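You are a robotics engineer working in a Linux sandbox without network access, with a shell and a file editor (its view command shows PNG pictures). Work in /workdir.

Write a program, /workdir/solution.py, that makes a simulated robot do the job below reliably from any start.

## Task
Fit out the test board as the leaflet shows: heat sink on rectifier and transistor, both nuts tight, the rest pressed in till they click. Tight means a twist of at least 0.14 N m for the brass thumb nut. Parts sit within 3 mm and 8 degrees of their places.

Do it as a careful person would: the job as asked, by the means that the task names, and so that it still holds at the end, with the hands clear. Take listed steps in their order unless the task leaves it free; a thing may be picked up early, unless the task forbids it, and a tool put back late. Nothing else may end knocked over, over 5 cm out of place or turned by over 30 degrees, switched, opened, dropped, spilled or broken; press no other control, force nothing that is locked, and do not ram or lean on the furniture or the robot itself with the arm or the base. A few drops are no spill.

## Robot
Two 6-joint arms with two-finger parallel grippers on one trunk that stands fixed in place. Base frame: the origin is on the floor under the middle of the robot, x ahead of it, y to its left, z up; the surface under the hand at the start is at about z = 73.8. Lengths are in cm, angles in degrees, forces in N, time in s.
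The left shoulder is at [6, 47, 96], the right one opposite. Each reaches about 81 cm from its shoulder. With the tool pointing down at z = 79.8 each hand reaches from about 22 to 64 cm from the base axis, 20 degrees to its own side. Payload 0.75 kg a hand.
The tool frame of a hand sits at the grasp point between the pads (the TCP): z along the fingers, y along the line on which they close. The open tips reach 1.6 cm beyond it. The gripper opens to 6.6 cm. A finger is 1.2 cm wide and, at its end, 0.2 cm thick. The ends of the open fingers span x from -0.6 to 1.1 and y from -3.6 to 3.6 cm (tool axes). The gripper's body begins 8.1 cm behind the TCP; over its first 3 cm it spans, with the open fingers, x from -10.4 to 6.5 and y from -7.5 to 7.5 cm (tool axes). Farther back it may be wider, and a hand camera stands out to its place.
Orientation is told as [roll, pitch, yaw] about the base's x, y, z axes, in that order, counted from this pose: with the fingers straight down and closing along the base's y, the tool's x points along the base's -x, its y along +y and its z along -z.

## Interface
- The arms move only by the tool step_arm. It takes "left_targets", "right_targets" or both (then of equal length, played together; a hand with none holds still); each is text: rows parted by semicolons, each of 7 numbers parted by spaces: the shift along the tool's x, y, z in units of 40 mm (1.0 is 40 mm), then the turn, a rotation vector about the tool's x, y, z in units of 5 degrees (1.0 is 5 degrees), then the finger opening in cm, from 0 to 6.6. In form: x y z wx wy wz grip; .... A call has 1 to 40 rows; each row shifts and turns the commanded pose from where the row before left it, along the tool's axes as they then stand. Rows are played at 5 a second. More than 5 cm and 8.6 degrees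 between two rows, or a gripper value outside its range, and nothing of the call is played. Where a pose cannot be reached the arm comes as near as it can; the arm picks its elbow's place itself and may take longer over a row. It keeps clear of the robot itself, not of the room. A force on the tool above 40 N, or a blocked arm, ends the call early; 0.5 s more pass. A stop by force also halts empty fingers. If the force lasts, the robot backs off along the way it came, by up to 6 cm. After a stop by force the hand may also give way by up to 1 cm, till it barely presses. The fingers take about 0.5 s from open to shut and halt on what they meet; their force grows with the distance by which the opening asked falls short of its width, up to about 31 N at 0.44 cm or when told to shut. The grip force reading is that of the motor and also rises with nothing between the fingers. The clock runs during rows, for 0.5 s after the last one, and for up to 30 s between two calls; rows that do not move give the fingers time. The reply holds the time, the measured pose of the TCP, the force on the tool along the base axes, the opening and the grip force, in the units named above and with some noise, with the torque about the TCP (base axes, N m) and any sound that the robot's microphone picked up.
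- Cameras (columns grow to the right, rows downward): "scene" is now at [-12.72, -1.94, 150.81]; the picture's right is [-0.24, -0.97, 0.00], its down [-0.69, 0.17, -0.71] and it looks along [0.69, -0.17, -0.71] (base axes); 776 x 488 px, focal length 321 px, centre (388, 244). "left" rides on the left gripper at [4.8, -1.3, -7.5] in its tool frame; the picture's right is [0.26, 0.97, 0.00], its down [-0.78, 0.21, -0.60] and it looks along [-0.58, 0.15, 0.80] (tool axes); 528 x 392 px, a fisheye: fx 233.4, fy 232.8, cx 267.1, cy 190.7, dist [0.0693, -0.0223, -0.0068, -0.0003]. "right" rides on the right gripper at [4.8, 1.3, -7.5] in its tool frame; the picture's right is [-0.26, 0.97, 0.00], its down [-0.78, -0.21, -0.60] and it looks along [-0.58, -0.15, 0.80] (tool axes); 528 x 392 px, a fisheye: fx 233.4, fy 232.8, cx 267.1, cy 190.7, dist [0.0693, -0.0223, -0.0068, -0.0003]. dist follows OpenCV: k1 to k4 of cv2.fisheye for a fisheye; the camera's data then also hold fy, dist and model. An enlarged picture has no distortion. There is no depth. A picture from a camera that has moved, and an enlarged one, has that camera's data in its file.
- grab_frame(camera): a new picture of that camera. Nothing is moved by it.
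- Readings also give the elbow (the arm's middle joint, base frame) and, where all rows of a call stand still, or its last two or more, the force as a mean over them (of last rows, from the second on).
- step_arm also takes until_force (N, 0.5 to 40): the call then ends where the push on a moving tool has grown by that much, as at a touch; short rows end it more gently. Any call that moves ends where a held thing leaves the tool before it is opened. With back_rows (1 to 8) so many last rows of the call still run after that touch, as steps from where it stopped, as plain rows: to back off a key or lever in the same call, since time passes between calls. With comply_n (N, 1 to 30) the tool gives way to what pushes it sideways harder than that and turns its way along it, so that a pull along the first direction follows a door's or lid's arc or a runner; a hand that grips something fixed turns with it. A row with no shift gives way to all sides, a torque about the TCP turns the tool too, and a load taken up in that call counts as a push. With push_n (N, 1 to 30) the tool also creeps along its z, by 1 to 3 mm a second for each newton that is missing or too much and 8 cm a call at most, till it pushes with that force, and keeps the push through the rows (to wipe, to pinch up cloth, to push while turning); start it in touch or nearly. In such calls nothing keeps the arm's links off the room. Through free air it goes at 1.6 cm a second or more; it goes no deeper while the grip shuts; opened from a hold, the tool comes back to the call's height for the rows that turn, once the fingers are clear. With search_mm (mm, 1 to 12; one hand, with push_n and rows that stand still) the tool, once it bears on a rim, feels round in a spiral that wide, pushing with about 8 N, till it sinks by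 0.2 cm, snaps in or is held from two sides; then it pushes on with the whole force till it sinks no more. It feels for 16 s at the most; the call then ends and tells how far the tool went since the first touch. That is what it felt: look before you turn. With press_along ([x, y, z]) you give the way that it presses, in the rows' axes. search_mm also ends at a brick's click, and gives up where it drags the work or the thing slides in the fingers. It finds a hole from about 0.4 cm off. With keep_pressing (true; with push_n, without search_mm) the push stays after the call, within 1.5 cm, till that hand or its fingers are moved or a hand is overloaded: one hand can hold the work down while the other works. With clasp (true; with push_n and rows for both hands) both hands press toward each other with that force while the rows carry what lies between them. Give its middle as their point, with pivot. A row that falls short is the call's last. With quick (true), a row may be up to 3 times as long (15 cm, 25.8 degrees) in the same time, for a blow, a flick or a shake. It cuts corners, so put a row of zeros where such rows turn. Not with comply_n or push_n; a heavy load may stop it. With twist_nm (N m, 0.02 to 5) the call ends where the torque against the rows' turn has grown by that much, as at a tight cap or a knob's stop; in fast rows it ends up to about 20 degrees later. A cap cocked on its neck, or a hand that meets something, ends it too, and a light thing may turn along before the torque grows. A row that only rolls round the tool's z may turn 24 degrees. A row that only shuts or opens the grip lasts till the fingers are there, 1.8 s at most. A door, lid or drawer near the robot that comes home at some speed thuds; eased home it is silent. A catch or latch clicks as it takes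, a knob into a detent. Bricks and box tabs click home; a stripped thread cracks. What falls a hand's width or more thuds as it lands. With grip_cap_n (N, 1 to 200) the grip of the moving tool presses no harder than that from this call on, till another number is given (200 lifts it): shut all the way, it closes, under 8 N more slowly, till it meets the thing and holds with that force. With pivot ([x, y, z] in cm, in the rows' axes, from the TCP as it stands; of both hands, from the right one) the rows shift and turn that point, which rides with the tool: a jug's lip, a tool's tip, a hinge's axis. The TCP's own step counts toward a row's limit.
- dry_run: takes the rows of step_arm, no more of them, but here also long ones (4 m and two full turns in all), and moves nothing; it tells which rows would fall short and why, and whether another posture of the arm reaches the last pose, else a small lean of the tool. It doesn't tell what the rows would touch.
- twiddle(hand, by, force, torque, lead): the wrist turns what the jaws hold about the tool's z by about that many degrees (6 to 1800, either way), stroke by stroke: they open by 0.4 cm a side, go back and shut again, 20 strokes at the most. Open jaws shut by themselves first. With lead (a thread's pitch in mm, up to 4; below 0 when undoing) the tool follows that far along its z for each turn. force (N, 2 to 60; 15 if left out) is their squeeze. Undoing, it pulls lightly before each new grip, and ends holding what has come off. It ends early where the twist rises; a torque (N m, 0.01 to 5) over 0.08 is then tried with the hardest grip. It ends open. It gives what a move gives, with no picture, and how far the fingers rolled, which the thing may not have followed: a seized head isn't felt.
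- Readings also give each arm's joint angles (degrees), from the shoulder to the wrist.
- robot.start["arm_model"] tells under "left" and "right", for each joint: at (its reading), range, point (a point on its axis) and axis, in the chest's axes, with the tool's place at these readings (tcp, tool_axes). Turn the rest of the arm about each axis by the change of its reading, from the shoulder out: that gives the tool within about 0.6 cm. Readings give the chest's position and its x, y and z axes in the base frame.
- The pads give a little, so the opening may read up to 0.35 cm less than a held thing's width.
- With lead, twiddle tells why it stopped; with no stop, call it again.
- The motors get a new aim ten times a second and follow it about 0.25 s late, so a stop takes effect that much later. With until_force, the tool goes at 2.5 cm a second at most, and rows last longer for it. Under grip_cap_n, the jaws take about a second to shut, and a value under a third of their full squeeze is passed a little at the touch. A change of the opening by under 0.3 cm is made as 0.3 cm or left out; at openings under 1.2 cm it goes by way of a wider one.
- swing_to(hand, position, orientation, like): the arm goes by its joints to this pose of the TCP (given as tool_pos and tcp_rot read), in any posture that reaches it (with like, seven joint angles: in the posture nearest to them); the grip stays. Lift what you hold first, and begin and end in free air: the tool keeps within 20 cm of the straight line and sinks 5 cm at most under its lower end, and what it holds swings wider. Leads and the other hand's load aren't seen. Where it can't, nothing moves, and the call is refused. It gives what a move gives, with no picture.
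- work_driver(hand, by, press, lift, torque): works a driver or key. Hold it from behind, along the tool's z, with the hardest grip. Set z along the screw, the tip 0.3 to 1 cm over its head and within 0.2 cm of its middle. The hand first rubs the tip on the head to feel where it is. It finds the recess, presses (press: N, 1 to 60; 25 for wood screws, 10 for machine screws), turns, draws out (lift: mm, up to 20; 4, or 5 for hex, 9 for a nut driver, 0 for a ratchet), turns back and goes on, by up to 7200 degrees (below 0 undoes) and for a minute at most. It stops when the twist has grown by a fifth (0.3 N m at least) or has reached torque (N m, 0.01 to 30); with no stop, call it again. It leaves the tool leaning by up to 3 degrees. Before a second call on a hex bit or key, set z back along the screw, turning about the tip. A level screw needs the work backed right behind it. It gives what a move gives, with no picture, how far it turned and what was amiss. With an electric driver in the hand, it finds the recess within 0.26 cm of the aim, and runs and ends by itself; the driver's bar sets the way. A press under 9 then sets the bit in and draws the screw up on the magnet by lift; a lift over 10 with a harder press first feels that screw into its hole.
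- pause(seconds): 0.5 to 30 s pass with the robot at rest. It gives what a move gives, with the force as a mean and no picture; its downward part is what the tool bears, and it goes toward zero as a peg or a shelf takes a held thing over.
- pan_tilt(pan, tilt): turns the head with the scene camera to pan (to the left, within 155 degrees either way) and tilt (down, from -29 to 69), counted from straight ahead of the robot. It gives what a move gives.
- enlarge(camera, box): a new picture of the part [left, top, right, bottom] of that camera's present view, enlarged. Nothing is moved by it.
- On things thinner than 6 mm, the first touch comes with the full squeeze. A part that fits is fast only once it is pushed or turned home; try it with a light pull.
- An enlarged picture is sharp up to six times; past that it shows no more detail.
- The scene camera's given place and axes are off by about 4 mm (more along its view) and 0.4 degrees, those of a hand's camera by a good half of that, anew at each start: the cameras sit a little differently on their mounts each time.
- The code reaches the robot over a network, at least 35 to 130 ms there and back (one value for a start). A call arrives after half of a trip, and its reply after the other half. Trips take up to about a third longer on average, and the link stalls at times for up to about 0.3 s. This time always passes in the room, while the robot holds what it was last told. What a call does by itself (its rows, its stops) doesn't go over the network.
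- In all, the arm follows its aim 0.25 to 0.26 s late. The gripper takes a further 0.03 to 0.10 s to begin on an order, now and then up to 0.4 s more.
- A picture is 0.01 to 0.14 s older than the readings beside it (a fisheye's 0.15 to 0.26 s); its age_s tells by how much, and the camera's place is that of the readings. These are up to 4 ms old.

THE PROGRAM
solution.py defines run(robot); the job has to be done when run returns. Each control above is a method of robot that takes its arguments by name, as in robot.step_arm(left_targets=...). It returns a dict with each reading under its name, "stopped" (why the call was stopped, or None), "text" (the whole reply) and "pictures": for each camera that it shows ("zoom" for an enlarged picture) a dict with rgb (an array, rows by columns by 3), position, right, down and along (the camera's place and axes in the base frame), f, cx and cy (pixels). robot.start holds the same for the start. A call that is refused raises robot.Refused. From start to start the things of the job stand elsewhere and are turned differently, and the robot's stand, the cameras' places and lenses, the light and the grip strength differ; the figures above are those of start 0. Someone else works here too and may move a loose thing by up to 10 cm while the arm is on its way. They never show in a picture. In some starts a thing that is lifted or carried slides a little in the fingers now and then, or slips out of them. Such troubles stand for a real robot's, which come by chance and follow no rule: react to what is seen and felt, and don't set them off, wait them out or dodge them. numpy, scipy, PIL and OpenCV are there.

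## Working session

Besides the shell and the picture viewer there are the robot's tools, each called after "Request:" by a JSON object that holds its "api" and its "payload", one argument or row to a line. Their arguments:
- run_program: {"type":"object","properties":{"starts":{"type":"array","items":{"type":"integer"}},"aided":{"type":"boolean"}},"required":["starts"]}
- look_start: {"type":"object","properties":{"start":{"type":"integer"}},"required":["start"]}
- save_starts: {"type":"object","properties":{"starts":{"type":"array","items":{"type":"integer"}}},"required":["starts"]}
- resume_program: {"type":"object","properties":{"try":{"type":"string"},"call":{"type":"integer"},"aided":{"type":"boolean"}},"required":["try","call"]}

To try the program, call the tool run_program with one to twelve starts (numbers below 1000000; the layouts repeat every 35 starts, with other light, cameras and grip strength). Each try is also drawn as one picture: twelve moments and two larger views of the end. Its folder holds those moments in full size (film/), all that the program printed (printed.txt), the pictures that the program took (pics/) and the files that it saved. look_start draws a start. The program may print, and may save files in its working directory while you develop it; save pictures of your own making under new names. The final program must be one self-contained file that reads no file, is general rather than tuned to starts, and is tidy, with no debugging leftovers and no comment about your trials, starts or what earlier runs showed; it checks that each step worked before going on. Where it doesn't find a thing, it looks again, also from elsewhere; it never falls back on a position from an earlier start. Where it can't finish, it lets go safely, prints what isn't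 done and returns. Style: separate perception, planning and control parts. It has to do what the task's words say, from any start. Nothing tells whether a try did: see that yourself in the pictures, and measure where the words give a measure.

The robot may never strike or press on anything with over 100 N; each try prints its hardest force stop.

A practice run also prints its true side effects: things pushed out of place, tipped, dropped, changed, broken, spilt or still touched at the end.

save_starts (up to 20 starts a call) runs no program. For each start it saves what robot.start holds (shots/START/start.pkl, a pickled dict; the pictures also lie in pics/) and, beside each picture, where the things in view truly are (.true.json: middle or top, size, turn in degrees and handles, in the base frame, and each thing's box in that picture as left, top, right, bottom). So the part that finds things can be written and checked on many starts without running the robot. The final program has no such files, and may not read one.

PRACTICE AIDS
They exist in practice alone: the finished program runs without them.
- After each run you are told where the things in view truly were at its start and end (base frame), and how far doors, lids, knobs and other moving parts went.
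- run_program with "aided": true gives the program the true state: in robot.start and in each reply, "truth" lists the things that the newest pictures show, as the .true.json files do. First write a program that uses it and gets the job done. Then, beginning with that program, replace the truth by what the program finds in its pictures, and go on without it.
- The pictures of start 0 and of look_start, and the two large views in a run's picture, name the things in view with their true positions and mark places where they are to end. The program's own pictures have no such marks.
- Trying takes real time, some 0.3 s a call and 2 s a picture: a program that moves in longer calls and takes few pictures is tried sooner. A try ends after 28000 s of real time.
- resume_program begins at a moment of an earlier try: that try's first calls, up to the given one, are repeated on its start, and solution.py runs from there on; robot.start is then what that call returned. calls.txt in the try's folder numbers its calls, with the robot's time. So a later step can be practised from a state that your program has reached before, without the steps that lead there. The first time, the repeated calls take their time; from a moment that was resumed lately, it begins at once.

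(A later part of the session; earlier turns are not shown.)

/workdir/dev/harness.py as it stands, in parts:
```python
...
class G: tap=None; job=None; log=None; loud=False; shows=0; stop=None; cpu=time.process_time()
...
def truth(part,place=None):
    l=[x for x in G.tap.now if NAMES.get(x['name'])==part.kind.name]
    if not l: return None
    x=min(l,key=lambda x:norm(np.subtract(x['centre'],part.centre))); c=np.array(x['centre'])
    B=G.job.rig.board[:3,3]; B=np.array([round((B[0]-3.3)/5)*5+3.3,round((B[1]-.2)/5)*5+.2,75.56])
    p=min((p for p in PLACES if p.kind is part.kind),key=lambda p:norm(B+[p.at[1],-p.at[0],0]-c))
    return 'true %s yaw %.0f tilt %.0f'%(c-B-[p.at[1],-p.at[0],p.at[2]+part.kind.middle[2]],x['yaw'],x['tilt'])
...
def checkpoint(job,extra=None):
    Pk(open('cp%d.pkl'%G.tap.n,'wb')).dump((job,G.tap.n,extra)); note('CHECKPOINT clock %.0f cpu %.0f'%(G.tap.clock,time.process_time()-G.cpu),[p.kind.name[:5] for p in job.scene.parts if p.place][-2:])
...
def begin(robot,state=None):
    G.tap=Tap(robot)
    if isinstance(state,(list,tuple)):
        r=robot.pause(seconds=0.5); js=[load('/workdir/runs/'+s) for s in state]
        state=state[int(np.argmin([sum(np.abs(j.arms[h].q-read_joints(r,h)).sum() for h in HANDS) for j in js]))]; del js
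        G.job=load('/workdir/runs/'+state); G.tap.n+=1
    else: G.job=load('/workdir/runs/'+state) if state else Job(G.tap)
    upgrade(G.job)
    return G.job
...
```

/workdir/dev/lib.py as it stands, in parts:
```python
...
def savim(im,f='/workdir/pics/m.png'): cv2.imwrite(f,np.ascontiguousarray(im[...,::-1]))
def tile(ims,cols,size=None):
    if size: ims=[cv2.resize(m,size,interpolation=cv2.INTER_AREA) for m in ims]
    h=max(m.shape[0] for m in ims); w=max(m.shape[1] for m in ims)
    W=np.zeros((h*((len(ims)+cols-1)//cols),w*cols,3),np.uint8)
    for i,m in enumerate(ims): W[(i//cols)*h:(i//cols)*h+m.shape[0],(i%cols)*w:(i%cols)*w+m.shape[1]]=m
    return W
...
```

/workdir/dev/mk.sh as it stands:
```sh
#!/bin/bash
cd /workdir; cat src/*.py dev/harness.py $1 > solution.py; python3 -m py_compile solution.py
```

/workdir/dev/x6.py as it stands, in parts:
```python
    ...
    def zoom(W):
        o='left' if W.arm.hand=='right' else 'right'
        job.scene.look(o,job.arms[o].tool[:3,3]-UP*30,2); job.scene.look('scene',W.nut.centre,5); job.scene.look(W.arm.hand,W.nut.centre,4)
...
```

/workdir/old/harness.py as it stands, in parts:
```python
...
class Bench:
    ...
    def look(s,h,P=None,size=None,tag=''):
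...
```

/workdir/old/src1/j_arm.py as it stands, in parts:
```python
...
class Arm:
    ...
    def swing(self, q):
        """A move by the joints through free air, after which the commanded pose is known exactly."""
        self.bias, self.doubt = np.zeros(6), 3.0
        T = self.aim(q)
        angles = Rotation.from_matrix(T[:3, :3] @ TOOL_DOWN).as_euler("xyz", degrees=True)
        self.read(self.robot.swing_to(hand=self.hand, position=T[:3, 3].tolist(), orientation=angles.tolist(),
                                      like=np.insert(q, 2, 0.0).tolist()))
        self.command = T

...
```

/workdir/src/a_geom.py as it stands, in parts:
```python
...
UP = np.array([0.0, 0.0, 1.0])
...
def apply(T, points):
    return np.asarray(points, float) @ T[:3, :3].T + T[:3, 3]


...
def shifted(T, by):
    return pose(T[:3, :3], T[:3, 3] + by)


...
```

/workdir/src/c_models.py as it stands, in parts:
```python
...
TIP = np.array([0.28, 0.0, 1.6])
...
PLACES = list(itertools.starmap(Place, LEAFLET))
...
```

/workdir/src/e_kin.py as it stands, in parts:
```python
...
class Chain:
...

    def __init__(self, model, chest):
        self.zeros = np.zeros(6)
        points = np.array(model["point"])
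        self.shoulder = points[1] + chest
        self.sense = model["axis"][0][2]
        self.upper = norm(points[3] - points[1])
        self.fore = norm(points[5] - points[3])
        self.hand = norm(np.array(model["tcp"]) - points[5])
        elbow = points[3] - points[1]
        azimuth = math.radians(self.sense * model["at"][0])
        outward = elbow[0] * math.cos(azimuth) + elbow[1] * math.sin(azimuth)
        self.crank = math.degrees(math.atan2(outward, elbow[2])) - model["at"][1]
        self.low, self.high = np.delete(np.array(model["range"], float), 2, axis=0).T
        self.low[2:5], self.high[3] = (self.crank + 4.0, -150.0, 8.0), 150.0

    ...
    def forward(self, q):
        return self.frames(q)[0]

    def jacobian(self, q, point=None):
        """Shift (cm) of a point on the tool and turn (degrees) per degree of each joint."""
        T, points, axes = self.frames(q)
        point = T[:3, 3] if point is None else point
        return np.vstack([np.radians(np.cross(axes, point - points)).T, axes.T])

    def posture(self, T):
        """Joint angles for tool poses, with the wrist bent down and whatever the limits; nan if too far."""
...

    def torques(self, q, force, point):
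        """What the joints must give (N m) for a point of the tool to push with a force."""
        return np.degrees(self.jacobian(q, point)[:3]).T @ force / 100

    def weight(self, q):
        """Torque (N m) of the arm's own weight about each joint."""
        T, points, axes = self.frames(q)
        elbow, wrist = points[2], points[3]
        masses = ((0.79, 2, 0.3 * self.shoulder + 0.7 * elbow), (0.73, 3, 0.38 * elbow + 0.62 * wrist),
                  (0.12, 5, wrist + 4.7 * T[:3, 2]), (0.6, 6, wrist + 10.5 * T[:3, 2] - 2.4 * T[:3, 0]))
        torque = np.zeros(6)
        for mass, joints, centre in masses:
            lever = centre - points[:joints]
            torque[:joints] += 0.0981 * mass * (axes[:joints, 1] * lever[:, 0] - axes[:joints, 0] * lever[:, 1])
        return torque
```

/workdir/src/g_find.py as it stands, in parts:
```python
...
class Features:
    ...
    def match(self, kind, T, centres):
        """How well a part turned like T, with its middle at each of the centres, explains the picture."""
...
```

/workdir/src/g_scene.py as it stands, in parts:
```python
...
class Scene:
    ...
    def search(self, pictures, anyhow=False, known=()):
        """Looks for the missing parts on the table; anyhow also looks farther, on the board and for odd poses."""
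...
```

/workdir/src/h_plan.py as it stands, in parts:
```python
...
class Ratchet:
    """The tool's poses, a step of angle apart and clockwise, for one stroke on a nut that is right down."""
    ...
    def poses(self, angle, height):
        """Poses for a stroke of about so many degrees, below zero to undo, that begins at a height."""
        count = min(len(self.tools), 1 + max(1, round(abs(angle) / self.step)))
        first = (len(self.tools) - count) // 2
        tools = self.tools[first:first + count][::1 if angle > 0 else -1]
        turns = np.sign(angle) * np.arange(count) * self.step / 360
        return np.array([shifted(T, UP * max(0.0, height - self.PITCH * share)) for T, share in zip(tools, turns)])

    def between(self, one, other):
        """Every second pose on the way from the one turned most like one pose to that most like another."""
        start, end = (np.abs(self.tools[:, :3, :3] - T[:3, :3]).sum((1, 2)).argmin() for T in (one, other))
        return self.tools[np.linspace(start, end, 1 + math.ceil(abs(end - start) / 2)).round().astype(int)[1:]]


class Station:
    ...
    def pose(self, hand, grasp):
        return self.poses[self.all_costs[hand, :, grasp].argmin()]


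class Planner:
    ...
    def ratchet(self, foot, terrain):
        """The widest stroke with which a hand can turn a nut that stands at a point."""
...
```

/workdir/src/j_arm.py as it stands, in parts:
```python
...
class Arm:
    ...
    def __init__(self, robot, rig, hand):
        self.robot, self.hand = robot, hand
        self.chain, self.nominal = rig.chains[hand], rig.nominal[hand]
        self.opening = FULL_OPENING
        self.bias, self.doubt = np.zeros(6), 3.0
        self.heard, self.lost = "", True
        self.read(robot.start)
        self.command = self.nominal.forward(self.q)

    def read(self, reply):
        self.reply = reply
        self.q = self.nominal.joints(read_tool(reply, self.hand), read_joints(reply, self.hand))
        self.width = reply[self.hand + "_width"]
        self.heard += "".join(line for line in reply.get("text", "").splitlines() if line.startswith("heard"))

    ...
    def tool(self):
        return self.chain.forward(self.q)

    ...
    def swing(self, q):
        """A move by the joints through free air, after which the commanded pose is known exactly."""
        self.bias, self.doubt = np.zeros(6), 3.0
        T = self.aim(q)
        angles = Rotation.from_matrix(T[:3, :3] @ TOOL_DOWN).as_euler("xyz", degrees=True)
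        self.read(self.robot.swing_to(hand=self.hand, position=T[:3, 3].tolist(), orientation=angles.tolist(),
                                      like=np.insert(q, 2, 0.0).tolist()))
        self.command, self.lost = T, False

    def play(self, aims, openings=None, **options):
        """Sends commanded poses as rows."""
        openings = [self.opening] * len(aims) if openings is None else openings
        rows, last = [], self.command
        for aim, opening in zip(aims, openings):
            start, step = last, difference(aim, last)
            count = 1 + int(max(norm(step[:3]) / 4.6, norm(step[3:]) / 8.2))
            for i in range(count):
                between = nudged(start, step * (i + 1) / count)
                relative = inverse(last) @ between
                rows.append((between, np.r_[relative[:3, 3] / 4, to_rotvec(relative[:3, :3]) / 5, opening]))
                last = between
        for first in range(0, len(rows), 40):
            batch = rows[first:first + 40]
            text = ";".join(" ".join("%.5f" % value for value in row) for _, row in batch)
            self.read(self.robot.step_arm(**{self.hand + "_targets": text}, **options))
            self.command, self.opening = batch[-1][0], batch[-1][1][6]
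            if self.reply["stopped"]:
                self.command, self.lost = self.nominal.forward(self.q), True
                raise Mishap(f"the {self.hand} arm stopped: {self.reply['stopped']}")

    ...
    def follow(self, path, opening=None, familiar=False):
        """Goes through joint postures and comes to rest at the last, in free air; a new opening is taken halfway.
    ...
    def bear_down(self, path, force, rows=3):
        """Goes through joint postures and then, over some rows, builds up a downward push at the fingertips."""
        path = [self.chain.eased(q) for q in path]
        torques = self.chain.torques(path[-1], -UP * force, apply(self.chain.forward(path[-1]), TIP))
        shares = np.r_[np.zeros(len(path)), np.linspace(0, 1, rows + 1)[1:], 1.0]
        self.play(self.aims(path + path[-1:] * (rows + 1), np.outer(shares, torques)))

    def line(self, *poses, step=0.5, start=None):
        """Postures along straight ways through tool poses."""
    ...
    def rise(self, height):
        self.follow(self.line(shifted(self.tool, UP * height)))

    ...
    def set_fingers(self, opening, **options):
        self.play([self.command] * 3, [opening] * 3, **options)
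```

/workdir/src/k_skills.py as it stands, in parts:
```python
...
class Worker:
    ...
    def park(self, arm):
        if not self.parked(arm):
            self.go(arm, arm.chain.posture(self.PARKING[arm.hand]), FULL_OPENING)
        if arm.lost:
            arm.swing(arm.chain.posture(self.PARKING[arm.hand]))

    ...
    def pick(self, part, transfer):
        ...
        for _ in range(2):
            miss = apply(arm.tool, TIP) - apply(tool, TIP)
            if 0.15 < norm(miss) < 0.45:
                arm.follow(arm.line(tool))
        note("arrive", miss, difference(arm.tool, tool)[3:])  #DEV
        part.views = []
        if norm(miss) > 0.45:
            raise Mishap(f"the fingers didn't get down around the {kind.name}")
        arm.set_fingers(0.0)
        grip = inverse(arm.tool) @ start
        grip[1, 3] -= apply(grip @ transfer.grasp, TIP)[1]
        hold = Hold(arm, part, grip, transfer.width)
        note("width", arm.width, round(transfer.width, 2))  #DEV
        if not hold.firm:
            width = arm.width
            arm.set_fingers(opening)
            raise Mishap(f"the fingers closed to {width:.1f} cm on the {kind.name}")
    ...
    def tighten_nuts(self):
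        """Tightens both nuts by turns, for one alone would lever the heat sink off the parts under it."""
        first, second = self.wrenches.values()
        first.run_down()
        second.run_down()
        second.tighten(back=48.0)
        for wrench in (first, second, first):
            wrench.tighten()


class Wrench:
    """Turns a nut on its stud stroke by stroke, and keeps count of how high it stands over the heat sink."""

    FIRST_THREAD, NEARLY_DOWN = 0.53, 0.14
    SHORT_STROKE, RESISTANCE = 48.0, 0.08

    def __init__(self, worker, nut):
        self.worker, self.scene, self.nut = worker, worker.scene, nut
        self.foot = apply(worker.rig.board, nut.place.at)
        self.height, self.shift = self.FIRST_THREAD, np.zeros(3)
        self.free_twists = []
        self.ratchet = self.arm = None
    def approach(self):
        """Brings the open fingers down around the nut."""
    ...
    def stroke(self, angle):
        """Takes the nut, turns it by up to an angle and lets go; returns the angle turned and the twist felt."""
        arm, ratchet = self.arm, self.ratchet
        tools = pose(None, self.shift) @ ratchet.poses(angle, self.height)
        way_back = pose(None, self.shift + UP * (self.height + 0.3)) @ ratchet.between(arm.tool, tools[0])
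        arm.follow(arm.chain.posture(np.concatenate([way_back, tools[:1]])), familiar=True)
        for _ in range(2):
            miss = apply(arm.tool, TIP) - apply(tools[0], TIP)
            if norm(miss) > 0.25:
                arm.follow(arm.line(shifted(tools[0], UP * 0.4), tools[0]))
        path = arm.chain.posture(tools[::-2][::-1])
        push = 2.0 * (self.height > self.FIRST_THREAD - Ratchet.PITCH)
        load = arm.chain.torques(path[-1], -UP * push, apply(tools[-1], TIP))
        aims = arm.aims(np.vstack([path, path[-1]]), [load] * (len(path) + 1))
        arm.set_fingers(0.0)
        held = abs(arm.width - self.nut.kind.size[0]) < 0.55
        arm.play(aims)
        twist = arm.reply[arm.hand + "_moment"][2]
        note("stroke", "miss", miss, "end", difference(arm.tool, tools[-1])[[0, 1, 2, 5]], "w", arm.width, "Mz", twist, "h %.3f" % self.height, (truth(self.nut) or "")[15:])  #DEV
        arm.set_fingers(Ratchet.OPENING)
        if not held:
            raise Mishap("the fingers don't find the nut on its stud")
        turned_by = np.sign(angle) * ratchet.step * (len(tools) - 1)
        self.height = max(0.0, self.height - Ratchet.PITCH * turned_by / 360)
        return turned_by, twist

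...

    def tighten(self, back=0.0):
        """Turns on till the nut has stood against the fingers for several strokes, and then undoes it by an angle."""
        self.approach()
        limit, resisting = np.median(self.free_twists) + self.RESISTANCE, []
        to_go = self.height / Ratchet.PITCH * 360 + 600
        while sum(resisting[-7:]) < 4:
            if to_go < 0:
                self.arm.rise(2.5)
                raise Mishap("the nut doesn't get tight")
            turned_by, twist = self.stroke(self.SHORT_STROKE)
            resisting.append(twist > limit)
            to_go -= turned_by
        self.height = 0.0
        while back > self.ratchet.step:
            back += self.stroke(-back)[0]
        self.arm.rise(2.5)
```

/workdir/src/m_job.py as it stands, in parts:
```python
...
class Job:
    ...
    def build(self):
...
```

```bash
cd /workdir; grep -l twiddle runs/*/calls.txt; grep -h -i "twiddle\|twist" runs/*/log.txt runs/*/printed.txt | cut -c1-330 | grep -v "^3[0-9][0-9] twist\|^4[0-9][0-9] twist" | head -20; grep -v "seen\|  board " runs/032_start2/log.txt | cut -c1-170 | grep -v stroke | head -90
```

```text
70 examine rectifier merit 0.76 sup 0.93 sure 1.0 [0.00 0.07 0.05] 
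70 plan rectifier right stage cost 9.3 w 2.8 lean 30 30 room 23 7
72 examine rectifier merit 0.82 sup 0.96 sure 1.0 [-0.08 -0.02  0.05] 
73 arrive [-0.10 -0.00 -0.05] [-0.20  0.09  0.37]
74 width 2.69 2.8
77 in hand [ 0.03  0.03  0.04  0.00 -0.18  0.26] sup 0.99 len 7.4
78 put down [-0.04  0.04 -0.04]
82 examine rectifier merit 0.82 sup 0.97 sure 1.0 [-0.07  0.07 -0.06] 
82 plan rectifier left final cost 7.5 w 2.8 lean 54 55 room 7 0
86 examine rectifier merit 0.80 sup 0.98 sure 0.6 [-0.11  0.07 -0.08] 
87 arrive [0.02 0.12 0.05] [-0.05 -0.06  0.11]
88 width 2.69 2.8
90 in hand [-0.05  0.04 -0.02 -0.01 -0.08  0.21] sup 0.99 len 9.2
92 in hand [ 0.00 -0.00 -0.00 -0.02 -0.07  0.02] sup 0.98 len 9.3
93 on board rectifier [ 0.00 -0.00  0.00 -0.00  0.01  0.03] sd [0.04 0.12 0.03] sup 0.98 len 9.3 true [-0.10 -0.10  1.14] yaw -90 tilt 0
94  peck [-0.00  0.45] -> [0.25 0.49] z -0.05 [-0.95 -0.02  0.68] true [0.10 0.50 0.44] yaw -89 tilt 1
95  peck [0.04 0.00] -> [0.07 0.04] z -0.42 [-1.19  0.33  0.11] true [ 0.00 -0.00  0.04] yaw -90 tilt 1
96  sink 2.5 [ 0.04 -0.03 -0.02 -1.74  0.08 -0.30]  true [ 0.00 -0.00  0.04] yaw -90 tilt 2
101 on board rectifier [ 0.01  0.01 -0.05 -1.29  0.04  0.24] sd [0.05 0.12 0.04] sup 0.94 len 8.8 true [ 0.00 -0.00  0.04] yaw -90 tilt 0
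101 CHECKPOINT clock 260 cpu 2 ['trans', 'recti']
103 examine heat sink merit 0.47 sup 0.79 sure 9.0 [-0.17 -0.10  0.11] 
103 plan heat sink left final cost 4.4 w 6.1 lean 45 45 room 6 4
105 examine heat sink merit 0.56 sup 0.82 sure 9.0 [0.05 0.11 0.16] 
107 arrive [-0.03  0.05 -0.04] [ 0.17 -0.06 -0.25]
108 width 6.21 6.08
110 in hand [ 0.21  0.09  0.03  0.35 -0.54 -0.15] sup 0.90 len 111.0
112 in hand [-0.00  0.00 -0.00 -0.06 -0.10 -0.01] sup 0.90 len 111.2
113 on board heat sink [-0.05 -0.00  0.02  0.26 -0.13 -0.02] sd [0.02 0.01 0.02] sup 0.90 len 129.4 true [0.10 0.30 1.99] yaw -89 tilt 1
114  peck [-0.26 -0.37] -> [-0.20 -0.45] z -0.01 [-0.19 -0.33 -0.05] true [-0.20 -0.40  1.39] yaw -90 tilt 0
115  peck [0.00 0.00] -> [-0.02  0.06] z -0.46 [-0.58  0.43  0.75] true [0.00 0.10 0.99] yaw -89 tilt 1
116  sink 2.5 [ 0.02 -0.00  0.03 -0.57  0.14  0.66]  true [ 0.00  0.10 -0.01] yaw -89 tilt 0
121 on board heat sink [-0.02  0.04  0.02  0.86  0.08  0.66] sd [0.01 0.01 0.01] sup 0.83 len 148.0 true [ 0.00  0.10 -0.01] yaw -90 tilt 0
121 CHECKPOINT clock 305 cpu 5 ['recti', 'heat ']
123 examine nut merit 0.59 sup 0.91 sure 9.0 [ 0.03 -0.13 -0.04] 
123 plan nut left final cost 2.3 w 2.1 lean 39 40 room 25 11
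125 examine nut merit 0.79 sup 0.94 sure 9.0 [0.09 0.06 0.04] 
128 arrive [0.03 0.13 0.11] [ 0.02 -0.14 -0.21]
129 width 1.96 2.1
132 in hand [-0.00  0.05  0.00 -0.05  0.69 -0.26] sup 0.99 len 6.4
134 in hand [ 0.01  0.01 -0.01 -0.03  0.31 -0.19] sup 0.99 len 6.3
135 on board nut [ 0.00 -0.00  0.01 -0.03 -0.09  0.01] sd [0.04 0.03 0.10] sup 0.92 len 6.6 true [-0.20  0.20  1.44] yaw 156 tilt 2
136  peck [-0.32 -0.32] -> [-0.21 -0.52] z 0.02 [-0.27 -0.68 -0.36] true [-0.30 -0.40  0.94] yaw 156 tilt 1
137  peck [0.00 0.00] -> [ 0.06 -0.09] z -0.38 [-0.15  0.02 -0.43] true [0.00 0.00 0.54] yaw 155 tilt 0
143 on board nut [ 0.01  0.01  0.07 -0.01  0.02 -0.00] sd [0.02 0.02 0.08] sup 0.35 len 13.3 true [0.00 0.00 0.54] yaw 154 tilt 0
143 on board nut [ 0.03 -0.00  0.13 -0.00  0.04  0.00] sd [0.02 0.02 0.06] sup 0.45 len 12.7 true [0.00 0.00 0.54] yaw 154 tilt 0
143 CHECKPOINT clock 352 cpu 6 ['nut', 'heat ']
146 examine nut merit 0.80 sup 0.91 sure 9.0 [0.19 0.06 0.00] 
146 plan nut right final cost 4.1 w 2.1 lean 50 50 room 10 3
148 examine nut merit 0.70 sup 0.91 sure 9.0 [-0.16 -0.00  0.05] 
150 arrive [ 0.04 -0.03  0.05] [ 0.12  0.01 -0.14]
151 width 1.96 2.1
153 in hand [ 0.15  0.16 -0.48 -0.02  5.90  0.22] sup 0.80 len 5.3
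155 in hand [-0.01 -0.00  0.02 -0.00  0.31  0.02] sup 0.77 len 5.4
156 on board nut [-0.01  0.01 -0.00 -0.02  0.04 -0.00] sd [0.05 0.13 0.03] sup 0.76 len 5.3 true [0.00 0.00 0.54] yaw 154 tilt 0
157  peck [-0.23  0.39] -> [-0.32  0.63] z -0.17 [ 0.39 -0.02  0.00] true [0.00 0.00 0.54] yaw 154 tilt 0
158  peck [0.08 0.04] -> [0.45 0.02] z 0.10 [ 0.44 -0.40 -0.40] true [0.00 0.00 0.54] yaw 154 tilt 0
159  peck [-0.04  0.00] -> [0.08 0.10] z 0.09 [ 0.32 -0.27 -0.33] true [0.00 0.00 0.54] yaw 154 tilt 0
160  peck [-0.12 -0.04] -> [-0.18 -0.11] z -0.34 [ 0.08 -0.01 -0.56] true [0.00 0.00 0.54] yaw 154 tilt 0
166 on board nut [0.00 0.00 0.03 0.01 0.01 0.00] sd [0.02 0.03 0.03] sup 0.47 len 8.8 true [0.00 0.00 0.54] yaw 154 tilt 0
166 on board nut [ 0.00 -0.00 -0.06  0.04  0.03 -0.00] sd [0.02 0.03 0.02] sup 0.82 len 8.7 true [0.00 0.00 0.54] yaw 154 tilt 0
166 CHECKPOINT clock 408 cpu 8 ['nut', 'heat ']
166 ratchet left 68.0 lean 45
277 on board nut [-0.00  0.01  0.08 -0.02 -0.04  0.00] sd [0.02 0.02 0.03] sup 0.73 len 15.7 true [0.00 0.00 0.14] yaw 173 tilt 0
277 on board nut [-0.00  0.01 -0.09 -0.00  0.00 -0.00] sd [0.02 0.02 0.03] sup 0.68 len 15.0 true [0.00 0.00 0.14] yaw 173 tilt 0
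277 ratchet right 20.0 lean 50
654 on board nut [ 0.01 -0.00  0.05 -0.04  0.00 -0.00] sd [0.02 0.03 0.02] sup 0.82 len 9.0 true [0.00 0.00 0.14] yaw 173 tilt 0
654 on board nut [ 0.01 -0.00 -0.09  0.01  0.00 -0.00] sd [0.02 0.03 0.03] sup 0.59 len 9.0 true [0.00 0.00 0.14] yaw 173 tilt 0
654 ratchet right 20.0 lean 50
812   <step_arm> stopped in row 6 (right hand): the held thing left the tool; the commanded pose is now the measured one stopped in row 6 (right hand): the held thing lef
812 MISHAP the right arm stopped: stopped in row 6 (right hand): the held thing left the tool; the commanded pose is now the measured one ['tighten_nuts', 'tighten', 'str
812 CHECKPOINT clock 1687 cpu 12 ['nut', 'heat ']
820 survey: missing []
820 ratchet right 20.0 lean 50
859 ratchet left 68.0 lean 45
925 ratchet right 20.0 lean 50
933   <step_arm> stopped in row 4 (right hand): the held thing left the tool; the commanded pose is now the measured one stopped in row 4 (right hand): the held thing lef
933 MISHAP the right arm stopped: stopped in row 4 (right hand): the held thing left the tool; the commanded pose is now the measured one ['tighten_nuts', 'tighten', 'str
933 CHECKPOINT clock 1944 cpu 19 ['nut', 'heat ']
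```

```bash
cd /workdir; cat > dev/st.sh <<'E'
grep "stroke\|ratchet\|MISHAP" runs/$1/log.txt | python3 -c "
import sys,re
out=''
for l in sys.stdin:
    m=re.match(r'(\d+) stroke miss \[(.*?)\] end \[(.*?)\] w (\S+) Mz (\S+) h (\S+)(.*)',l)
    if not m: out+='\n'+l.strip()[:80]+'\n'; continue
    if int(m[1])<$2: continue
    y=re.search(r'yaw (\S+)',m[7]); e=m[3].split()
    out+='[%s z%s w%s M%s y%s] '%(m[1],e[2],m[4][1:],m[5],y[1] if y else '')
print(out)"
E
bash dev/st.sh 032_start2 640
```

```text
166 ratchet left 68.0 lean 45

277 ratchet right 20.0 lean 50
[642 z0.06 w.91 M0.05 y173] [646 z0.00 w.91 M0.11 y173] [650 z0.04 w.91 M0.04 y173] 
654 ratchet right 20.0 lean 50
[660 z-0.03 w.91 M0.1 y173] [664 z-0.11 w.91 M0.1 y173] [668 z-0.01 w.91 M0.08 y173] [674 z-0.20 w.93 M0.06 y173] [678 z-0.05 w.98 M0.09 y173] [682 z-0.06 w.93 M0.09 y173] [686 z0.10 w.91 M0.08 y173] [690 z-0.12 w.93 M0.1 y173] [694 z-0.06 w.93 M0.12 y173] [698 z-0.10 w.91 M0.09 y173] [702 z-0.12 w.93 M0.12 y173] [706 z-0.11 w.93 M0.13 y173] [710 z0.00 w.91 M0.09 y173] [716 z-0.07 w.96 M0.08 y173] [722 z-0.15 w.93 M0.1 y173] [726 z0.03 w.91 M0.07 y173] [730 z0.06 w.96 M0.09 y173] [734 z-0.11 w.93 M0.06 y173] [738 z-0.06 w.93 M0.07 y173] [742 z-0.08 w.86 M0.09 y173] [746 z0.08 w.91 M0.08 y173] [752 z-0.13 w.91 M0.06 y173] [756 z0.08 w.91 M0.12 y173] [760 z0.03 w.91 M0.09 y173] [764 z0.49 w.75 M0.11 y173] [768 z-0.13 w.93 M0.11 y173] [772 z-0.04 w.93 M0.09 y173] [776 z0.61 w.68 M0.1 y173] [780 z-0.05 w.91 M0.09 y173] [784 z0.01 w.98 M0.07 y173] [788 z0.15 w.91 M0.09 y173] [794 z-0.03 w.93 M0.09 y173] [798 z0.00 w.91 M0.12 y173] [804 z-0.16 w.93 M0.11 y173] [808 z0.03 w.91 M0.15 y173] 
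812 MISHAP the right arm stopped: stopped in row 6 (right hand): the held thing 

820 ratchet right 20.0 lean 50
[827 z0.06 w.91 M0.2 y173] [832 z0.35 w.79 M0.03 y173] [836 z0.24 w.91 M0.24 y173] [840 z0.67 w.66 M0.17 y173] [844 z0.21 w.91 M0.25 y173] [848 z-0.03 w.91 M-0.16 y173] [853 z-0.20 w.93 M-0.07 y173] [857 z-0.17 w.93 M-0.1 y173] 
859 ratchet left 68.0 lean 45
[866 z0.28 w.98 M0.12 y125] [870 z0.13 w.93 M0.1 y78] [874 z-0.02 w.93 M0.08 y27] [878 z0.25 w.96 M0.1 y-17] [882 z0.09 w.96 M0.15 y-66] [887 z0.16 w.98 M0.11 y-115] [891 z-0.00 w.93 M0.16 y-160] [895 z-0.03 w.98 M0.08 y152] [899 z0.01 w.93 M0.15 y112] [903 z0.14 w.98 M0.22 y96] [907 z0.16 w.98 M0.3 y94] [911 z0.14 w.98 M0.3 y89] [915 z0.06 w.98 M0.14 y66] [919 z-0.00 w.93 M0.16 y21] [923 z0.16 w.93 M0.21 y-10] 
925 ratchet right 20.0 lean 50

933 MISHAP the right arm stopped: stopped in row 4 (right hand): the held thing 
```

```bash
cd /workdir; python3 - <<'E'
s=open('dev/harness.py').read()
i=s.index("    if isinstance(state,(list,tuple))"); j=s.index("    else: G.job=load")
s=s[:i]+"    if isinstance(state,(list,tuple)): state=[s for s in state if s.split('/')[0].split('_')[1]==os.getcwd().split('_')[-1]][0]\n"+s[j:].replace("    else: G.job=load","    G.job=load",1)
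s+='''def zoom(job,hand,part):
    o='left' if hand=='right' else 'right'
    job.scene.look(o,job.arms[o].tool[:3,3]-UP*30,2); job.scene.look('scene',part.centre,5); job.scene.look(hand,part.centre,4)
'''
open('dev/harness.py','w').write(s)
E
cat > dev/x2.py <<'E'
def run(robot):
    job=begin(robot,'033_start14/cp526.pkl'); W=job.worker.wrenches[PLACES[3]]; W.approach(); arm=W.arm; r=G.tap
    T=arm.tool; T=shifted(T,(apply(T,TIP)-apply(T,(0,0,1.6)))*(1,1,0))
    arm.follow(arm.line(shifted(T,UP*.3),T)); zoom(job,'left',W.nut); print(truth(W.nut))
    def tw(by,**k):
        x=r.twiddle(hand='left',by=by,**k); arm.read(x)
        print(by,k,[l[:260] for l in x['text'].split('\n') if l and not l.startswith(('left_','right_','clock','chest','head','left joints','right joints'))],truth(W.nut)[22:],arm.tool[:3,3]-T[:3,3])
    tw(120,torque=.14,lead=.8); tw(120,torque=.25,lead=.8); tw(120,torque=.6,lead=.8,force=40)
    tw(-150,force=40,lead=-.8)
    for t in (.05,.1,.14,.17,.2,.25,.3): tw(200,torque=t,lead=.8)
E
dev/mk.sh dev/x2.py
```

```text
(no output)
```

Request:
{"api": "resume_program", "payload": {
  "try": "033_start14",
  "call": 526,
  "aided": true
}}

```text
start 14: the program ran to its end; ended at 1324 s after 18 calls; force stops 0; side effects: none; picture: runs/034_start14/film.png
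truly, at the start (base frame, cm): bridge rectifier middle [28.7, -30.6, 74.4], turned 1.0 degrees; power transistor middle [39.7, 23.4, 74.4], turned -58.0 degrees; long heat sink middle [29.3, -8.2, 75.0], turned -107.0 degrees; choke coil middle [41.0, -36.5, 74.7], turned -5.0 degrees; black box capacitor middle [36.7, -14.9, 74.6], turned 19.0 degrees; black box capacitor middle [24.0, 24.5, 74.6], turned -116.0 degrees; grey box capacitor middle [34.9, -29.0, 74.9], turned 171.0 degrees; small transformer middle [30.4, -21.1, 75.1], turned 116.0 degrees; yellow box capacitor middle [36.0, 17.7, 74.4], turned 108.0 degrees; plug-in relay middle [28.2, -45.4, 74.5], turned 35.0 degrees; blue can capacitor middle [31.1, 26.3, 74.6], turned 51.0 degrees; blue can capacitor middle [43.7, -19.3, 74.6], turned -171.0 degrees; purple can capacitor middle [32.0, 13.7, 74.4], turned 118.0 degrees; fuse carrier middle [46.6, -41.6, 74.1], turned -107.0 degrees; control card middle [35.7, -46.5, 73.9], turned -59.0 degrees; round buzzer middle [35.2, -24.6, 74.5], turned 2.0 degrees
truly, at the end (base frame, cm): long heat sink middle [49.3, 3.1, 78.0], turned -89.0 degrees; choke coil middle [41.0, -36.5, 74.7], turned -5.0 degrees; black box capacitor middle [36.7, -14.9, 74.6], turned 19.0 degrees; black box capacitor middle [24.0, 24.5, 74.6], turned -116.0 degrees; grey box capacitor middle [34.9, -29.0, 74.9], turned 171.0 degrees; small transformer middle [30.4, -21.1, 75.1], turned 116.0 degrees; yellow box capacitor middle [36.0, 17.7, 74.4], turned 108.0 degrees; plug-in relay middle [28.2, -45.4, 74.5], turned 35.0 degrees; blue can capacitor middle [31.1, 26.3, 74.6], turned 51.0 degrees; blue can capacitor middle [43.7, -19.3, 74.6], turned -171.0 degrees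; purple can capacitor middle [32.0, 13.7, 74.4], turned 118.0 degrees; fuse carrier middle [46.6, -41.6, 74.1], turned -107.0 degrees; control card middle [35.7, -46.5, 73.9], turned -59.0 degrees; round buzzer middle [35.2, -24.6, 74.5], turned 2.0 degrees; brass thumb nut middle [49.3, -2.4, 77.8], turned -27.0 degrees; brass thumb nut middle [49.3, 8.8, 77.9], turned -110.0 degrees
true [0.00 0.00 0.14] yaw -110 tilt 0
120 {'torque': 0.14, 'lead': 0.8} ['fingers rolled: 31.0', 'strokes: 2', 'stopped: the twist at the wrist rose to the torque asked for'] yaw -110 tilt 0 [ 0.15  0.66 -0.65]
120 {'torque': 0.25, 'lead': 0.8} ['fingers rolled: 8.0', 'strokes: 1', 'stopped: the grip shut on nothing'] yaw -110 tilt 0 [ 1.25  1.67 -0.80]
120 {'torque': 0.6, 'lead': 0.8, 'force': 40} ['fingers rolled: 0.0', 'strokes: 0', 'stopped: the jaws are shut, and hold nothing'] yaw -110 tilt 0 [ 1.23  1.65 -0.80]
-150 {'force': 40, 'lead': -0.8} ['fingers rolled: 0.0', 'strokes: 0', 'stopped: the jaws are shut, and hold nothing'] yaw -110 tilt 0 [ 1.23  1.64 -0.80]
200 {'torque': 0.05, 'lead': 0.8} ['fingers rolled: 0.0', 'strokes: 0', 'stopped: the jaws are shut, and hold nothing'] yaw -110 tilt 0 [ 1.22  1.63 -0.80]
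200 {'torque': 0.1, 'lead': 0.8} ['fingers rolled: 0.0', 'strokes: 0', 'stopped: the jaws are shut, and hold nothing'] yaw -110 tilt 0 [ 1.23  1.62 -0.78]
200 {'torque': 0.14, 'lead': 0.8} ['fingers rolled: 0.0', 'strokes: 0', 'stopped: the jaws are shut, and hold nothing'] yaw -110 tilt 0 [ 1.22  1.61 -0.78]
200 {'torque': 0.17, 'lead': 0.8} ['fingers rolled: 0.0', 'strokes: 0', 'stopped: the jaws are shut, and hold nothing'] yaw -110 tilt 0 [ 1.21  1.60 -0.78]
200 {'torque': 0.2, 'lead': 0.8} ['fingers rolled: 0.0', 'strokes: 0', 'stopped: the jaws are shut, and hold nothing'] yaw -110 tilt 0 [ 1.21  1.59 -0.78]
200 {'torque': 0.25, 'lead': 0.8} ['fingers rolled: 0.0', 'strokes: 0', 'stopped: the jaws are shut, and hold nothing'] yaw -110 tilt 0 [ 1.20  1.58 -0.78]
200 {'torque': 0.3, 'lead': 0.8} ['fingers rolled: 0.0', 'strokes: 0', 'stopped: the jaws are shut, and hold nothing'] yaw -110 tilt 0 [ 1.20  1.58 -0.79]
```

```bash
cd /workdir; cat > dev/x2.py <<'E'
def run(robot):
    job=begin(robot,'033_start14/cp526.pkl'); W=job.worker.wrenches[PLACES[3]]; W.approach(); arm=W.arm; r=G.tap
    T0=arm.tool; T=shifted(T0,(apply(T0,TIP)-apply(T0,(0,0,1.6)))*(1,1,0))
    zoom(job,'left',W.nut); print(truth(W.nut))
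    def tw(by,**k):
        arm.follow(arm.line(shifted(T,UP*.4),T)); arm.follow(arm.line(T))
        x=r.twiddle(hand='left',by=by,**k); arm.read(x)
        print(by,k,[l[:260] for l in x['text'].split('\n') if l and not l.startswith(('left_','right_','clock','chest','head','left joints','right joints'))],truth(W.nut)[22:],arm.tool[:3,3]-T[:3,3],x['left_moment'][2])
        arm.read(r.step_arm(left_targets='0 0 0 0 0 0 3.4;0 0 -.5 0 0 0 3.4;0 0 -.5 0 0 0 3.4')); arm.opening=3.4
        arm.swing(arm.chain.posture(shifted(T,UP*3))); arm.follow(arm.line(shifted(T,UP*1.5))); arm.follow(arm.line(shifted(T,UP*1.2)))
    tw(60,torque=.25,lead=.8)
    arm.follow(arm.line(shifted(T0,UP*.4),T0))
    for a in (-48,-48,-48): print(a,W.stroke(a),truth(W.nut)[22:])
    for t in (.05,.1,.1,.14,.17,.2,.25): tw(100,torque=t,lead=.8)
    arm.follow(arm.line(shifted(T0,UP*.4),T0))
    for a in (48,48,48,48): print(a,W.stroke(a),truth(W.nut)[22:])
E
dev/mk.sh dev/x2.py
```

```text
(no output)
```

Request:
{"api": "resume_program", "payload": {
  "try": "033_start14",
  "call": 526,
  "aided": true
}}

```text
start 14: the program ran to its end; ended at 1503 s after 93 calls; force stops 0; side effects: none; picture: runs/035_start14/film.png
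truly, at the start (base frame, cm): bridge rectifier middle [28.7, -30.6, 74.4], turned 1.0 degrees; power transistor middle [39.7, 23.4, 74.4], turned -58.0 degrees; long heat sink middle [29.3, -8.2, 75.0], turned -107.0 degrees; choke coil middle [41.0, -36.5, 74.7], turned -5.0 degrees; black box capacitor middle [36.7, -14.9, 74.6], turned 19.0 degrees; black box capacitor middle [24.0, 24.5, 74.6], turned -116.0 degrees; grey box capacitor middle [34.9, -29.0, 74.9], turned 171.0 degrees; small transformer middle [30.4, -21.1, 75.1], turned 116.0 degrees; yellow box capacitor middle [36.0, 17.7, 74.4], turned 108.0 degrees; plug-in relay middle [28.2, -45.4, 74.5], turned 35.0 degrees; blue can capacitor middle [31.1, 26.3, 74.6], turned 51.0 degrees; blue can capacitor middle [43.7, -19.3, 74.6], turned -171.0 degrees; purple can capacitor middle [32.0, 13.7, 74.4], turned 118.0 degrees; fuse carrier middle [46.6, -41.6, 74.1], turned -107.0 degrees; control card middle [35.7, -46.5, 73.9], turned -59.0 degrees; round buzzer middle [35.2, -24.6, 74.5], turned 2.0 degrees
truly, at the end (base frame, cm): bridge rectifier middle [49.3, 5.6, 76.2], turned 0.0 degrees; long heat sink middle [49.4, 3.2, 78.0], turned -90.0 degrees; choke coil middle [41.0, -36.5, 74.7], turned -5.0 degrees; black box capacitor middle [36.7, -14.9, 74.6], turned 19.0 degrees; black box capacitor middle [24.0, 24.5, 74.6], turned -116.0 degrees; grey box capacitor middle [34.9, -29.0, 74.9], turned 171.0 degrees; small transformer middle [30.4, -21.1, 75.1], turned 116.0 degrees; yellow box capacitor middle [36.0, 17.7, 74.4], turned 108.0 degrees; plug-in relay middle [28.2, -45.4, 74.5], turned 35.0 degrees; blue can capacitor middle [31.1, 26.3, 74.6], turned 51.0 degrees; blue can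 capacitor middle [43.7, -19.3, 74.6], turned -171.0 degrees; purple can capacitor middle [32.0, 13.7, 74.4], turned 118.0 degrees; fuse carrier middle [46.6, -41.6, 74.1], turned -107.0 degrees; control card middle [35.7, -46.5, 73.9], turned -59.0 degrees; round buzzer middle [35.2, -24.6, 74.5], turned 2.0 degrees; brass thumb nut middle [49.3, -2.4, 77.8], turned -28.0 degrees
true [0.00 0.00 0.04] yaw -28 tilt 0
60 {'torque': 0.25, 'lead': 0.8} ['fingers rolled: 60.0', 'strokes: 1'] yaw -28 tilt 0 [-0.02  0.02 -0.12] 0.09
-48 (np.float64(-48.0), -0.24) yaw -28 tilt 0
-48 (np.float64(-48.0), -0.17) yaw -28 tilt 0
-48 (np.float64(-48.0), -0.18) yaw -28 tilt 0
100 {'torque': 0.05, 'lead': 0.8} ['fingers rolled: 6.0', 'strokes: 2', 'stopped: the twist at the wrist rose to the torque asked for'] yaw -28 tilt 0 [-0.03 -0.21 -0.08] -0.1
100 {'torque': 0.1, 'lead': 0.8} ['fingers rolled: 13.0', 'strokes: 2', 'stopped: the twist at the wrist rose to the torque asked for'] yaw -28 tilt 0 [-0.12  0.02 -0.00] -0.05
100 {'torque': 0.1, 'lead': 0.8} ['fingers rolled: 26.0', 'strokes: 2', 'stopped: the twist at the wrist rose to the torque asked for'] yaw -28 tilt 0 [-0.05  0.08  0.01] 0.0
100 {'torque': 0.14, 'lead': 0.8} ['fingers rolled: 23.0', 'strokes: 2', 'stopped: the twist at the wrist rose to the torque asked for'] yaw -28 tilt 0 [-0.06  0.00 -0.05] -0.05
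100 {'torque': 0.17, 'lead': 0.8} ['fingers rolled: 31.0', 'strokes: 2', 'stopped: the twist at the wrist rose to the torque asked for'] yaw -28 tilt 0 [-0.06 -0.12  0.01] -0.11
100 {'torque': 0.2, 'lead': 0.8} ['fingers rolled: 100.0', 'strokes: 2'] yaw -28 tilt 0 [-0.00  0.17 -0.21] 0.06
100 {'torque': 0.25, 'lead': 0.8} ['fingers rolled: 100.0', 'strokes: 2'] yaw -28 tilt 0 [-0.36 -0.34 -0.04] 0.09
48 (np.float64(48.0), 0.24) yaw -28 tilt 0
48 (np.float64(48.0), 0.26) yaw -28 tilt 0
48 (np.float64(48.0), 0.34) yaw -28 tilt 0
48 (np.float64(48.0), 0.19) yaw -28 tilt 0
```

```bash
cd /workdir; ls runs/033_start14/ov runs/033_start14/pics | head -80 | tr '\n' ' '; python3 -c "
exec(open('dev/lib.py').read())
fs=sorted(glob.glob('runs/033_start14/pics/*.png'))
fs2=sorted(glob.glob('runs/035_start14/pics/*.png'))
print(len(fs),fs2)
ims=[cv2.imread(f)[...,::-1] for f in [fs[1],fs[3],fs[-1],fs[-2]]+fs2[-2:]]
savim(tile(ims,3,(500,380)))"
```

```text
runs/033_start14/ov: 0107_1.jpg 0109_2.jpg 0115_3.jpg 0117_4.jpg 0118_5.jpg 0126_6.jpg 0126_7.jpg 0128_8.jpg 0131_9.jpg 0138_10.jpg 0140_11.jpg 0141_12.jpg 0149_13.jpg 0149_14.jpg 0192_15.jpg 0192_16.jpg 0261_17.jpg 0261_18.jpg  runs/033_start14/pics: 133_zoom.json 133_zoom.png 136_zoom.json 136_zoom.png 138_zoom.json 138_zoom.png 145_zoom.json 145_zoom.png 147_zoom.json 147_zoom.png 148_zoom.json 148_zoom.png 156_zoom.json 156_zoom.png 157_zoom.json 157_zoom.png 159_zoom.json 159_zoom.png 163_zoom.json 163_zoom.png 171_zoom.json 171_zoom.png 173_zoom.json 173_zoom.png 174_zoom.json 174_zoom.png 182_zoom.json 182_zoom.png 183_zoom.json 183_zoom.png 188_zoom.json 188_zoom.png 231_zoom.json 231_zoom.png 232_zoom.json 232_zoom.png 236_zoom.json 236_zoom.png 306_zoom.json 306_zoom.png 307_zoom.json 307_zoom.png 310_zoom.json 310_zoom.png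 430_zoom.json 430_zoom.png 431_zoom.json 431_zoom.png 432_zoom.json 432_zoom.png 433_zoom.json 433_zoom.png 434_zoom.json 434_zoom.png 435_zoom.json 435_zoom.png 437_zoom.json 437_zoom.png 505_zoom.json 32 ['runs/035_start14/pics/588_zoom.png', 'runs/035_start14/pics/590_zoom.png', 'runs/035_start14/pics/591_zoom.png', 'runs/035_start14/pics/592_zoom.png']
```

View /workdir/pics/m.png

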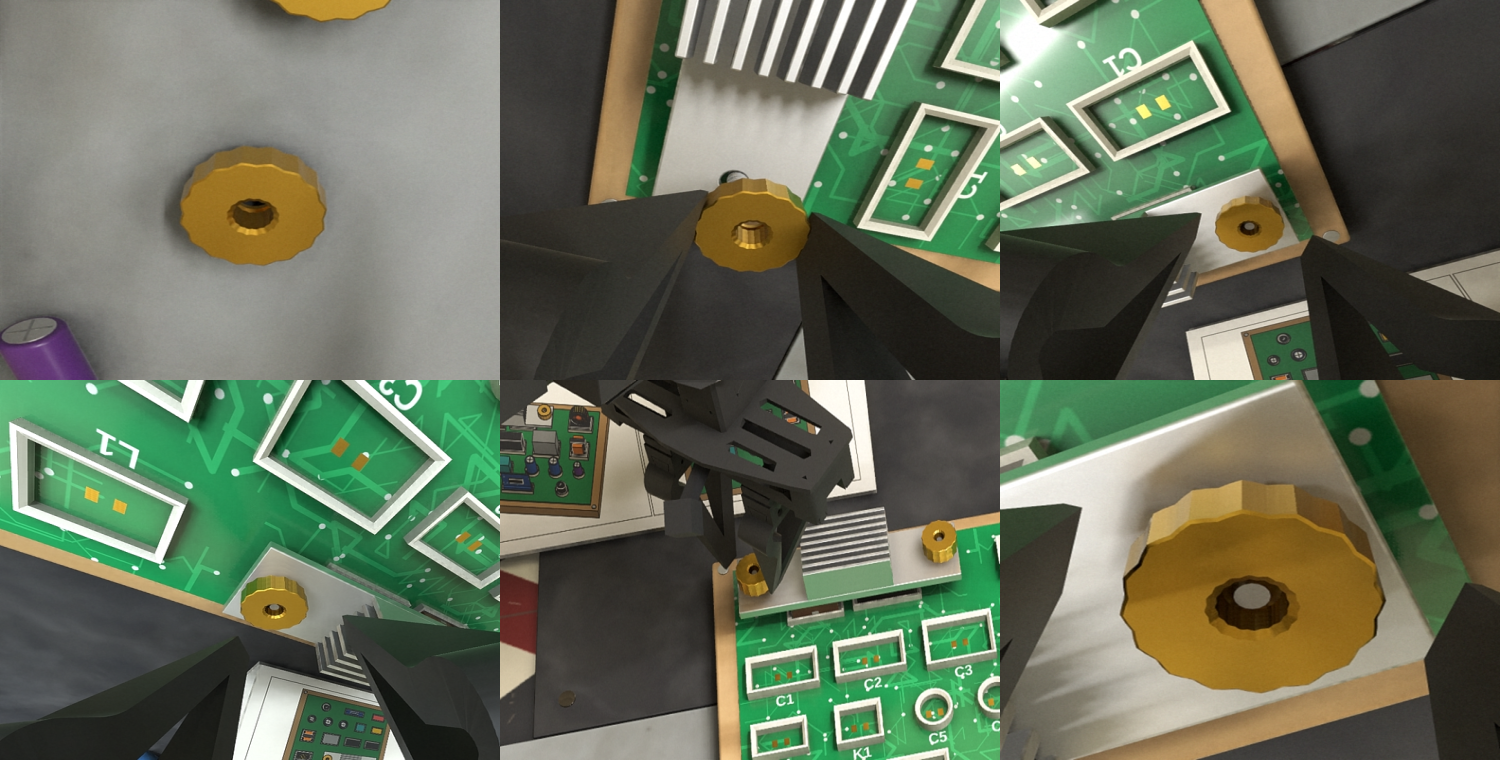

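```bash
cd /workdir; cat > dev/ed.py <<'E'
def sub(f,a,b):
    f='/workdir/src/'+f if not f.startswith(('/','dev')) else f
    s=open(f).read(); assert s.count(a)==1,(f,a,s.count(a)); open(f,'w').write(s.replace(a,b))
def cut(f,a,b,new):
    f='/workdir/src/'+f if not f.startswith(('/','dev')) else f
    s=open(f).read(); assert s.count(a)==1,(f,a,s.count(a)); i=s.index(a); j=s.index(b,i+1) if b else len(s); open(f,'w').write(s[:i]+new+s[j:])
E
python3 - <<'E'
exec(open('/workdir/dev/ed.py').read())
cut('e_kin.py','    def torques','    def weight','''    def torques(self, q, force, twist=0.0):
        """What the joints must give (N m) for the fingertips to push down with a force and twist clockwise."""
        rows = self.jacobian(q, apply(self.forward(q), TIP))
        return -np.degrees(rows[2]) * force / 100 - rows[5] * twist

''')
sub('j_arm.py','self.chain.torques(path[-1], -UP * force, apply(self.chain.forward(path[-1]), TIP))','self.chain.torques(path[-1], force)')
sub('j_arm.py','self.heard, self.lost = "", True','self.heard = ""')
sub('j_arm.py','self.command, self.lost = T, False','self.command = T')
sub('j_arm.py','self.command, self.lost = self.nominal.forward(self.q), True','self.command = self.nominal.forward(self.q)')
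cut('k_skills.py','        if arm.lost:','\n    def go','')
cut('k_skills.py','        second.tighten(back','\n\nclass Wrench','''        second.tighten(0.04)
        first.tighten(0.04)
        second.tighten(0.08)
''')
cut('k_skills.py','    FIRST_THREAD, NEARLY','\n    def __init__','''    FIRST_THREAD, NEARLY_DOWN, DOWN = 0.53, 0.08, 0.05
    SHORT_STROKE, TWIST = 56.0, 0.18
''')
cut('k_skills.py','        tools = pose(None, self.shift) @ ratchet.poses','        arm.follow(arm.chain.posture(np.conc','''        tools = pose(None, self.shift) @ ratchet.poses(angle, self.height)
        way_back = pose(None, self.shift + UP * (max(self.height, 0.0) + 0.3)) @ ratchet.between(arm.tool, tools[0])
''')
cut('k_skills.py','        push = 2.0 *','        arm.set_fingers(0.0)','''        push, twist = 2.0 * (self.height > self.FIRST_THREAD - Ratchet.PITCH), self.TWIST * (self.height < self.DOWN)
        path = np.vstack([path, path[-1]])
        aims = arm.aims(path, [arm.chain.torques(q, push, twist) for q in path])
''')
sub('k_skills.py','self.height = max(0.0, self.height - Ratchet.PITCH * turned_by / 360)','self.height -= Ratchet.PITCH * turned_by / 360')
cut('k_skills.py','    def tighten(self',None,'''    def tighten(self, beyond):
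        if self.height < -beyond: return
        self.approach()
        while self.height > -beyond:
            self.stroke(self.SHORT_STROKE)
            zoom(G.job, self.arm.hand, self.nut); v = self.scene.look(self.arm.hand, self.nut.centre, 4.0); G.views.append((v, self.nut.pose, self.nut.place, truth(self.nut), [(x['name'][:5], x['centre'], x['yaw'], x['tilt']) for x in G.tap.now]))  #DEV
        self.arm.rise(2.5)
''')
E
cat > dev/x2.py <<'E'
def run(robot):
    job=begin(robot,['032_start2/cp166.pkl','033_start14/cp149.pkl']); G.views=[]; G.stop=lambda job: job.nuts_tight; G.max_mishaps=2
    try:
        job.build()
    except (Enough,Mishap) as e: print('end',e)
    checkpoint(job,G.views)
E
dev/mk.sh dev/x2.py
```

```text
(no output)
```

Request:
{"api": "resume_program", "payload": {
  "try": "032_start2",
  "call": 166,
  "aided": true
}}

```text
start 2: the program ran to its end; ended at 921 s after 210 calls; force stops 0; side effects: none; picture: runs/036_start2/film.png
truly, at the start (base frame, cm): bridge rectifier middle [53.3, -15.2, 74.4], turned -22.0 degrees; power transistor middle [56.1, 18.7, 74.4], turned 55.0 degrees; long heat sink middle [43.4, 1.7, 75.0], turned -92.0 degrees; choke coil middle [46.9, -29.6, 74.7], turned 81.0 degrees; black box capacitor middle [45.0, -9.3, 74.6], turned -147.0 degrees; black box capacitor middle [50.1, 19.1, 74.6], turned -174.0 degrees; grey box capacitor middle [39.4, -20.2, 74.9], turned 69.0 degrees; small transformer middle [55.8, -40.9, 74.8], turned 51.0 degrees; yellow box capacitor middle [47.7, 12.7, 74.4], turned 16.0 degrees; plug-in relay middle [62.1, -18.6, 74.8], turned -44.0 degrees; blue can capacitor middle [44.8, 19.9, 74.6], turned 113.0 degrees; blue can capacitor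 middle [51.5, -46.6, 74.3], turned -150.0 degrees; purple can capacitor middle [44.9, 25.1, 74.4], turned 133.0 degrees; fuse carrier middle [44.0, -37.8, 74.4], turned 123.0 degrees; control card middle [48.6, -22.4, 74.2], turned -1.0 degrees; brass thumb nut middle [40.2, 21.2, 74.4], turned -153.0 degrees
truly, at the end (base frame, cm): bridge rectifier middle [64.3, 5.6, 76.2], turned -89.0 degrees; power transistor middle [64.3, 1.2, 76.2], turned 90.0 degrees; long heat sink middle [64.3, 3.3, 78.4], turned -89.0 degrees; choke coil middle [46.9, -29.6, 74.7], turned 81.0 degrees; black box capacitor middle [45.0, -9.3, 74.6], turned -147.0 degrees; black box capacitor middle [50.1, 19.1, 74.6], turned -174.0 degrees; grey box capacitor middle [39.4, -20.2, 74.9], turned 69.0 degrees; small transformer middle [55.8, -40.9, 74.8], turned 51.0 degrees; yellow box capacitor middle [47.7, 12.7, 74.4], turned 16.0 degrees; plug-in relay middle [62.1, -18.6, 74.8], turned -44.0 degrees; blue can capacitor middle [44.8, 19.9, 74.6], turned 113.0 degrees; blue can capacitor middle [51.5, -46.6, 74.3], turned -150.0 degrees; purple can capacitor middle [44.9, 25.1, 74.4], turned 133.0 degrees; fuse carrier middle [44.0, -37.8, 74.4], turned 123.0 degrees; control card middle [48.6, -22.4, 74.2], turned -1.0 degrees; round buzzer middle [56.5, -33.5, 74.5], turned 24.0 degrees
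Trying again: the left arm stopped: stopped in row 10 (left hand): the held thing left the tool; the commanded pose is now the measured one
Trying again: the fingers don't find the nut on its stud
Trying again: the fingers don't find the nut on its stud
end
```

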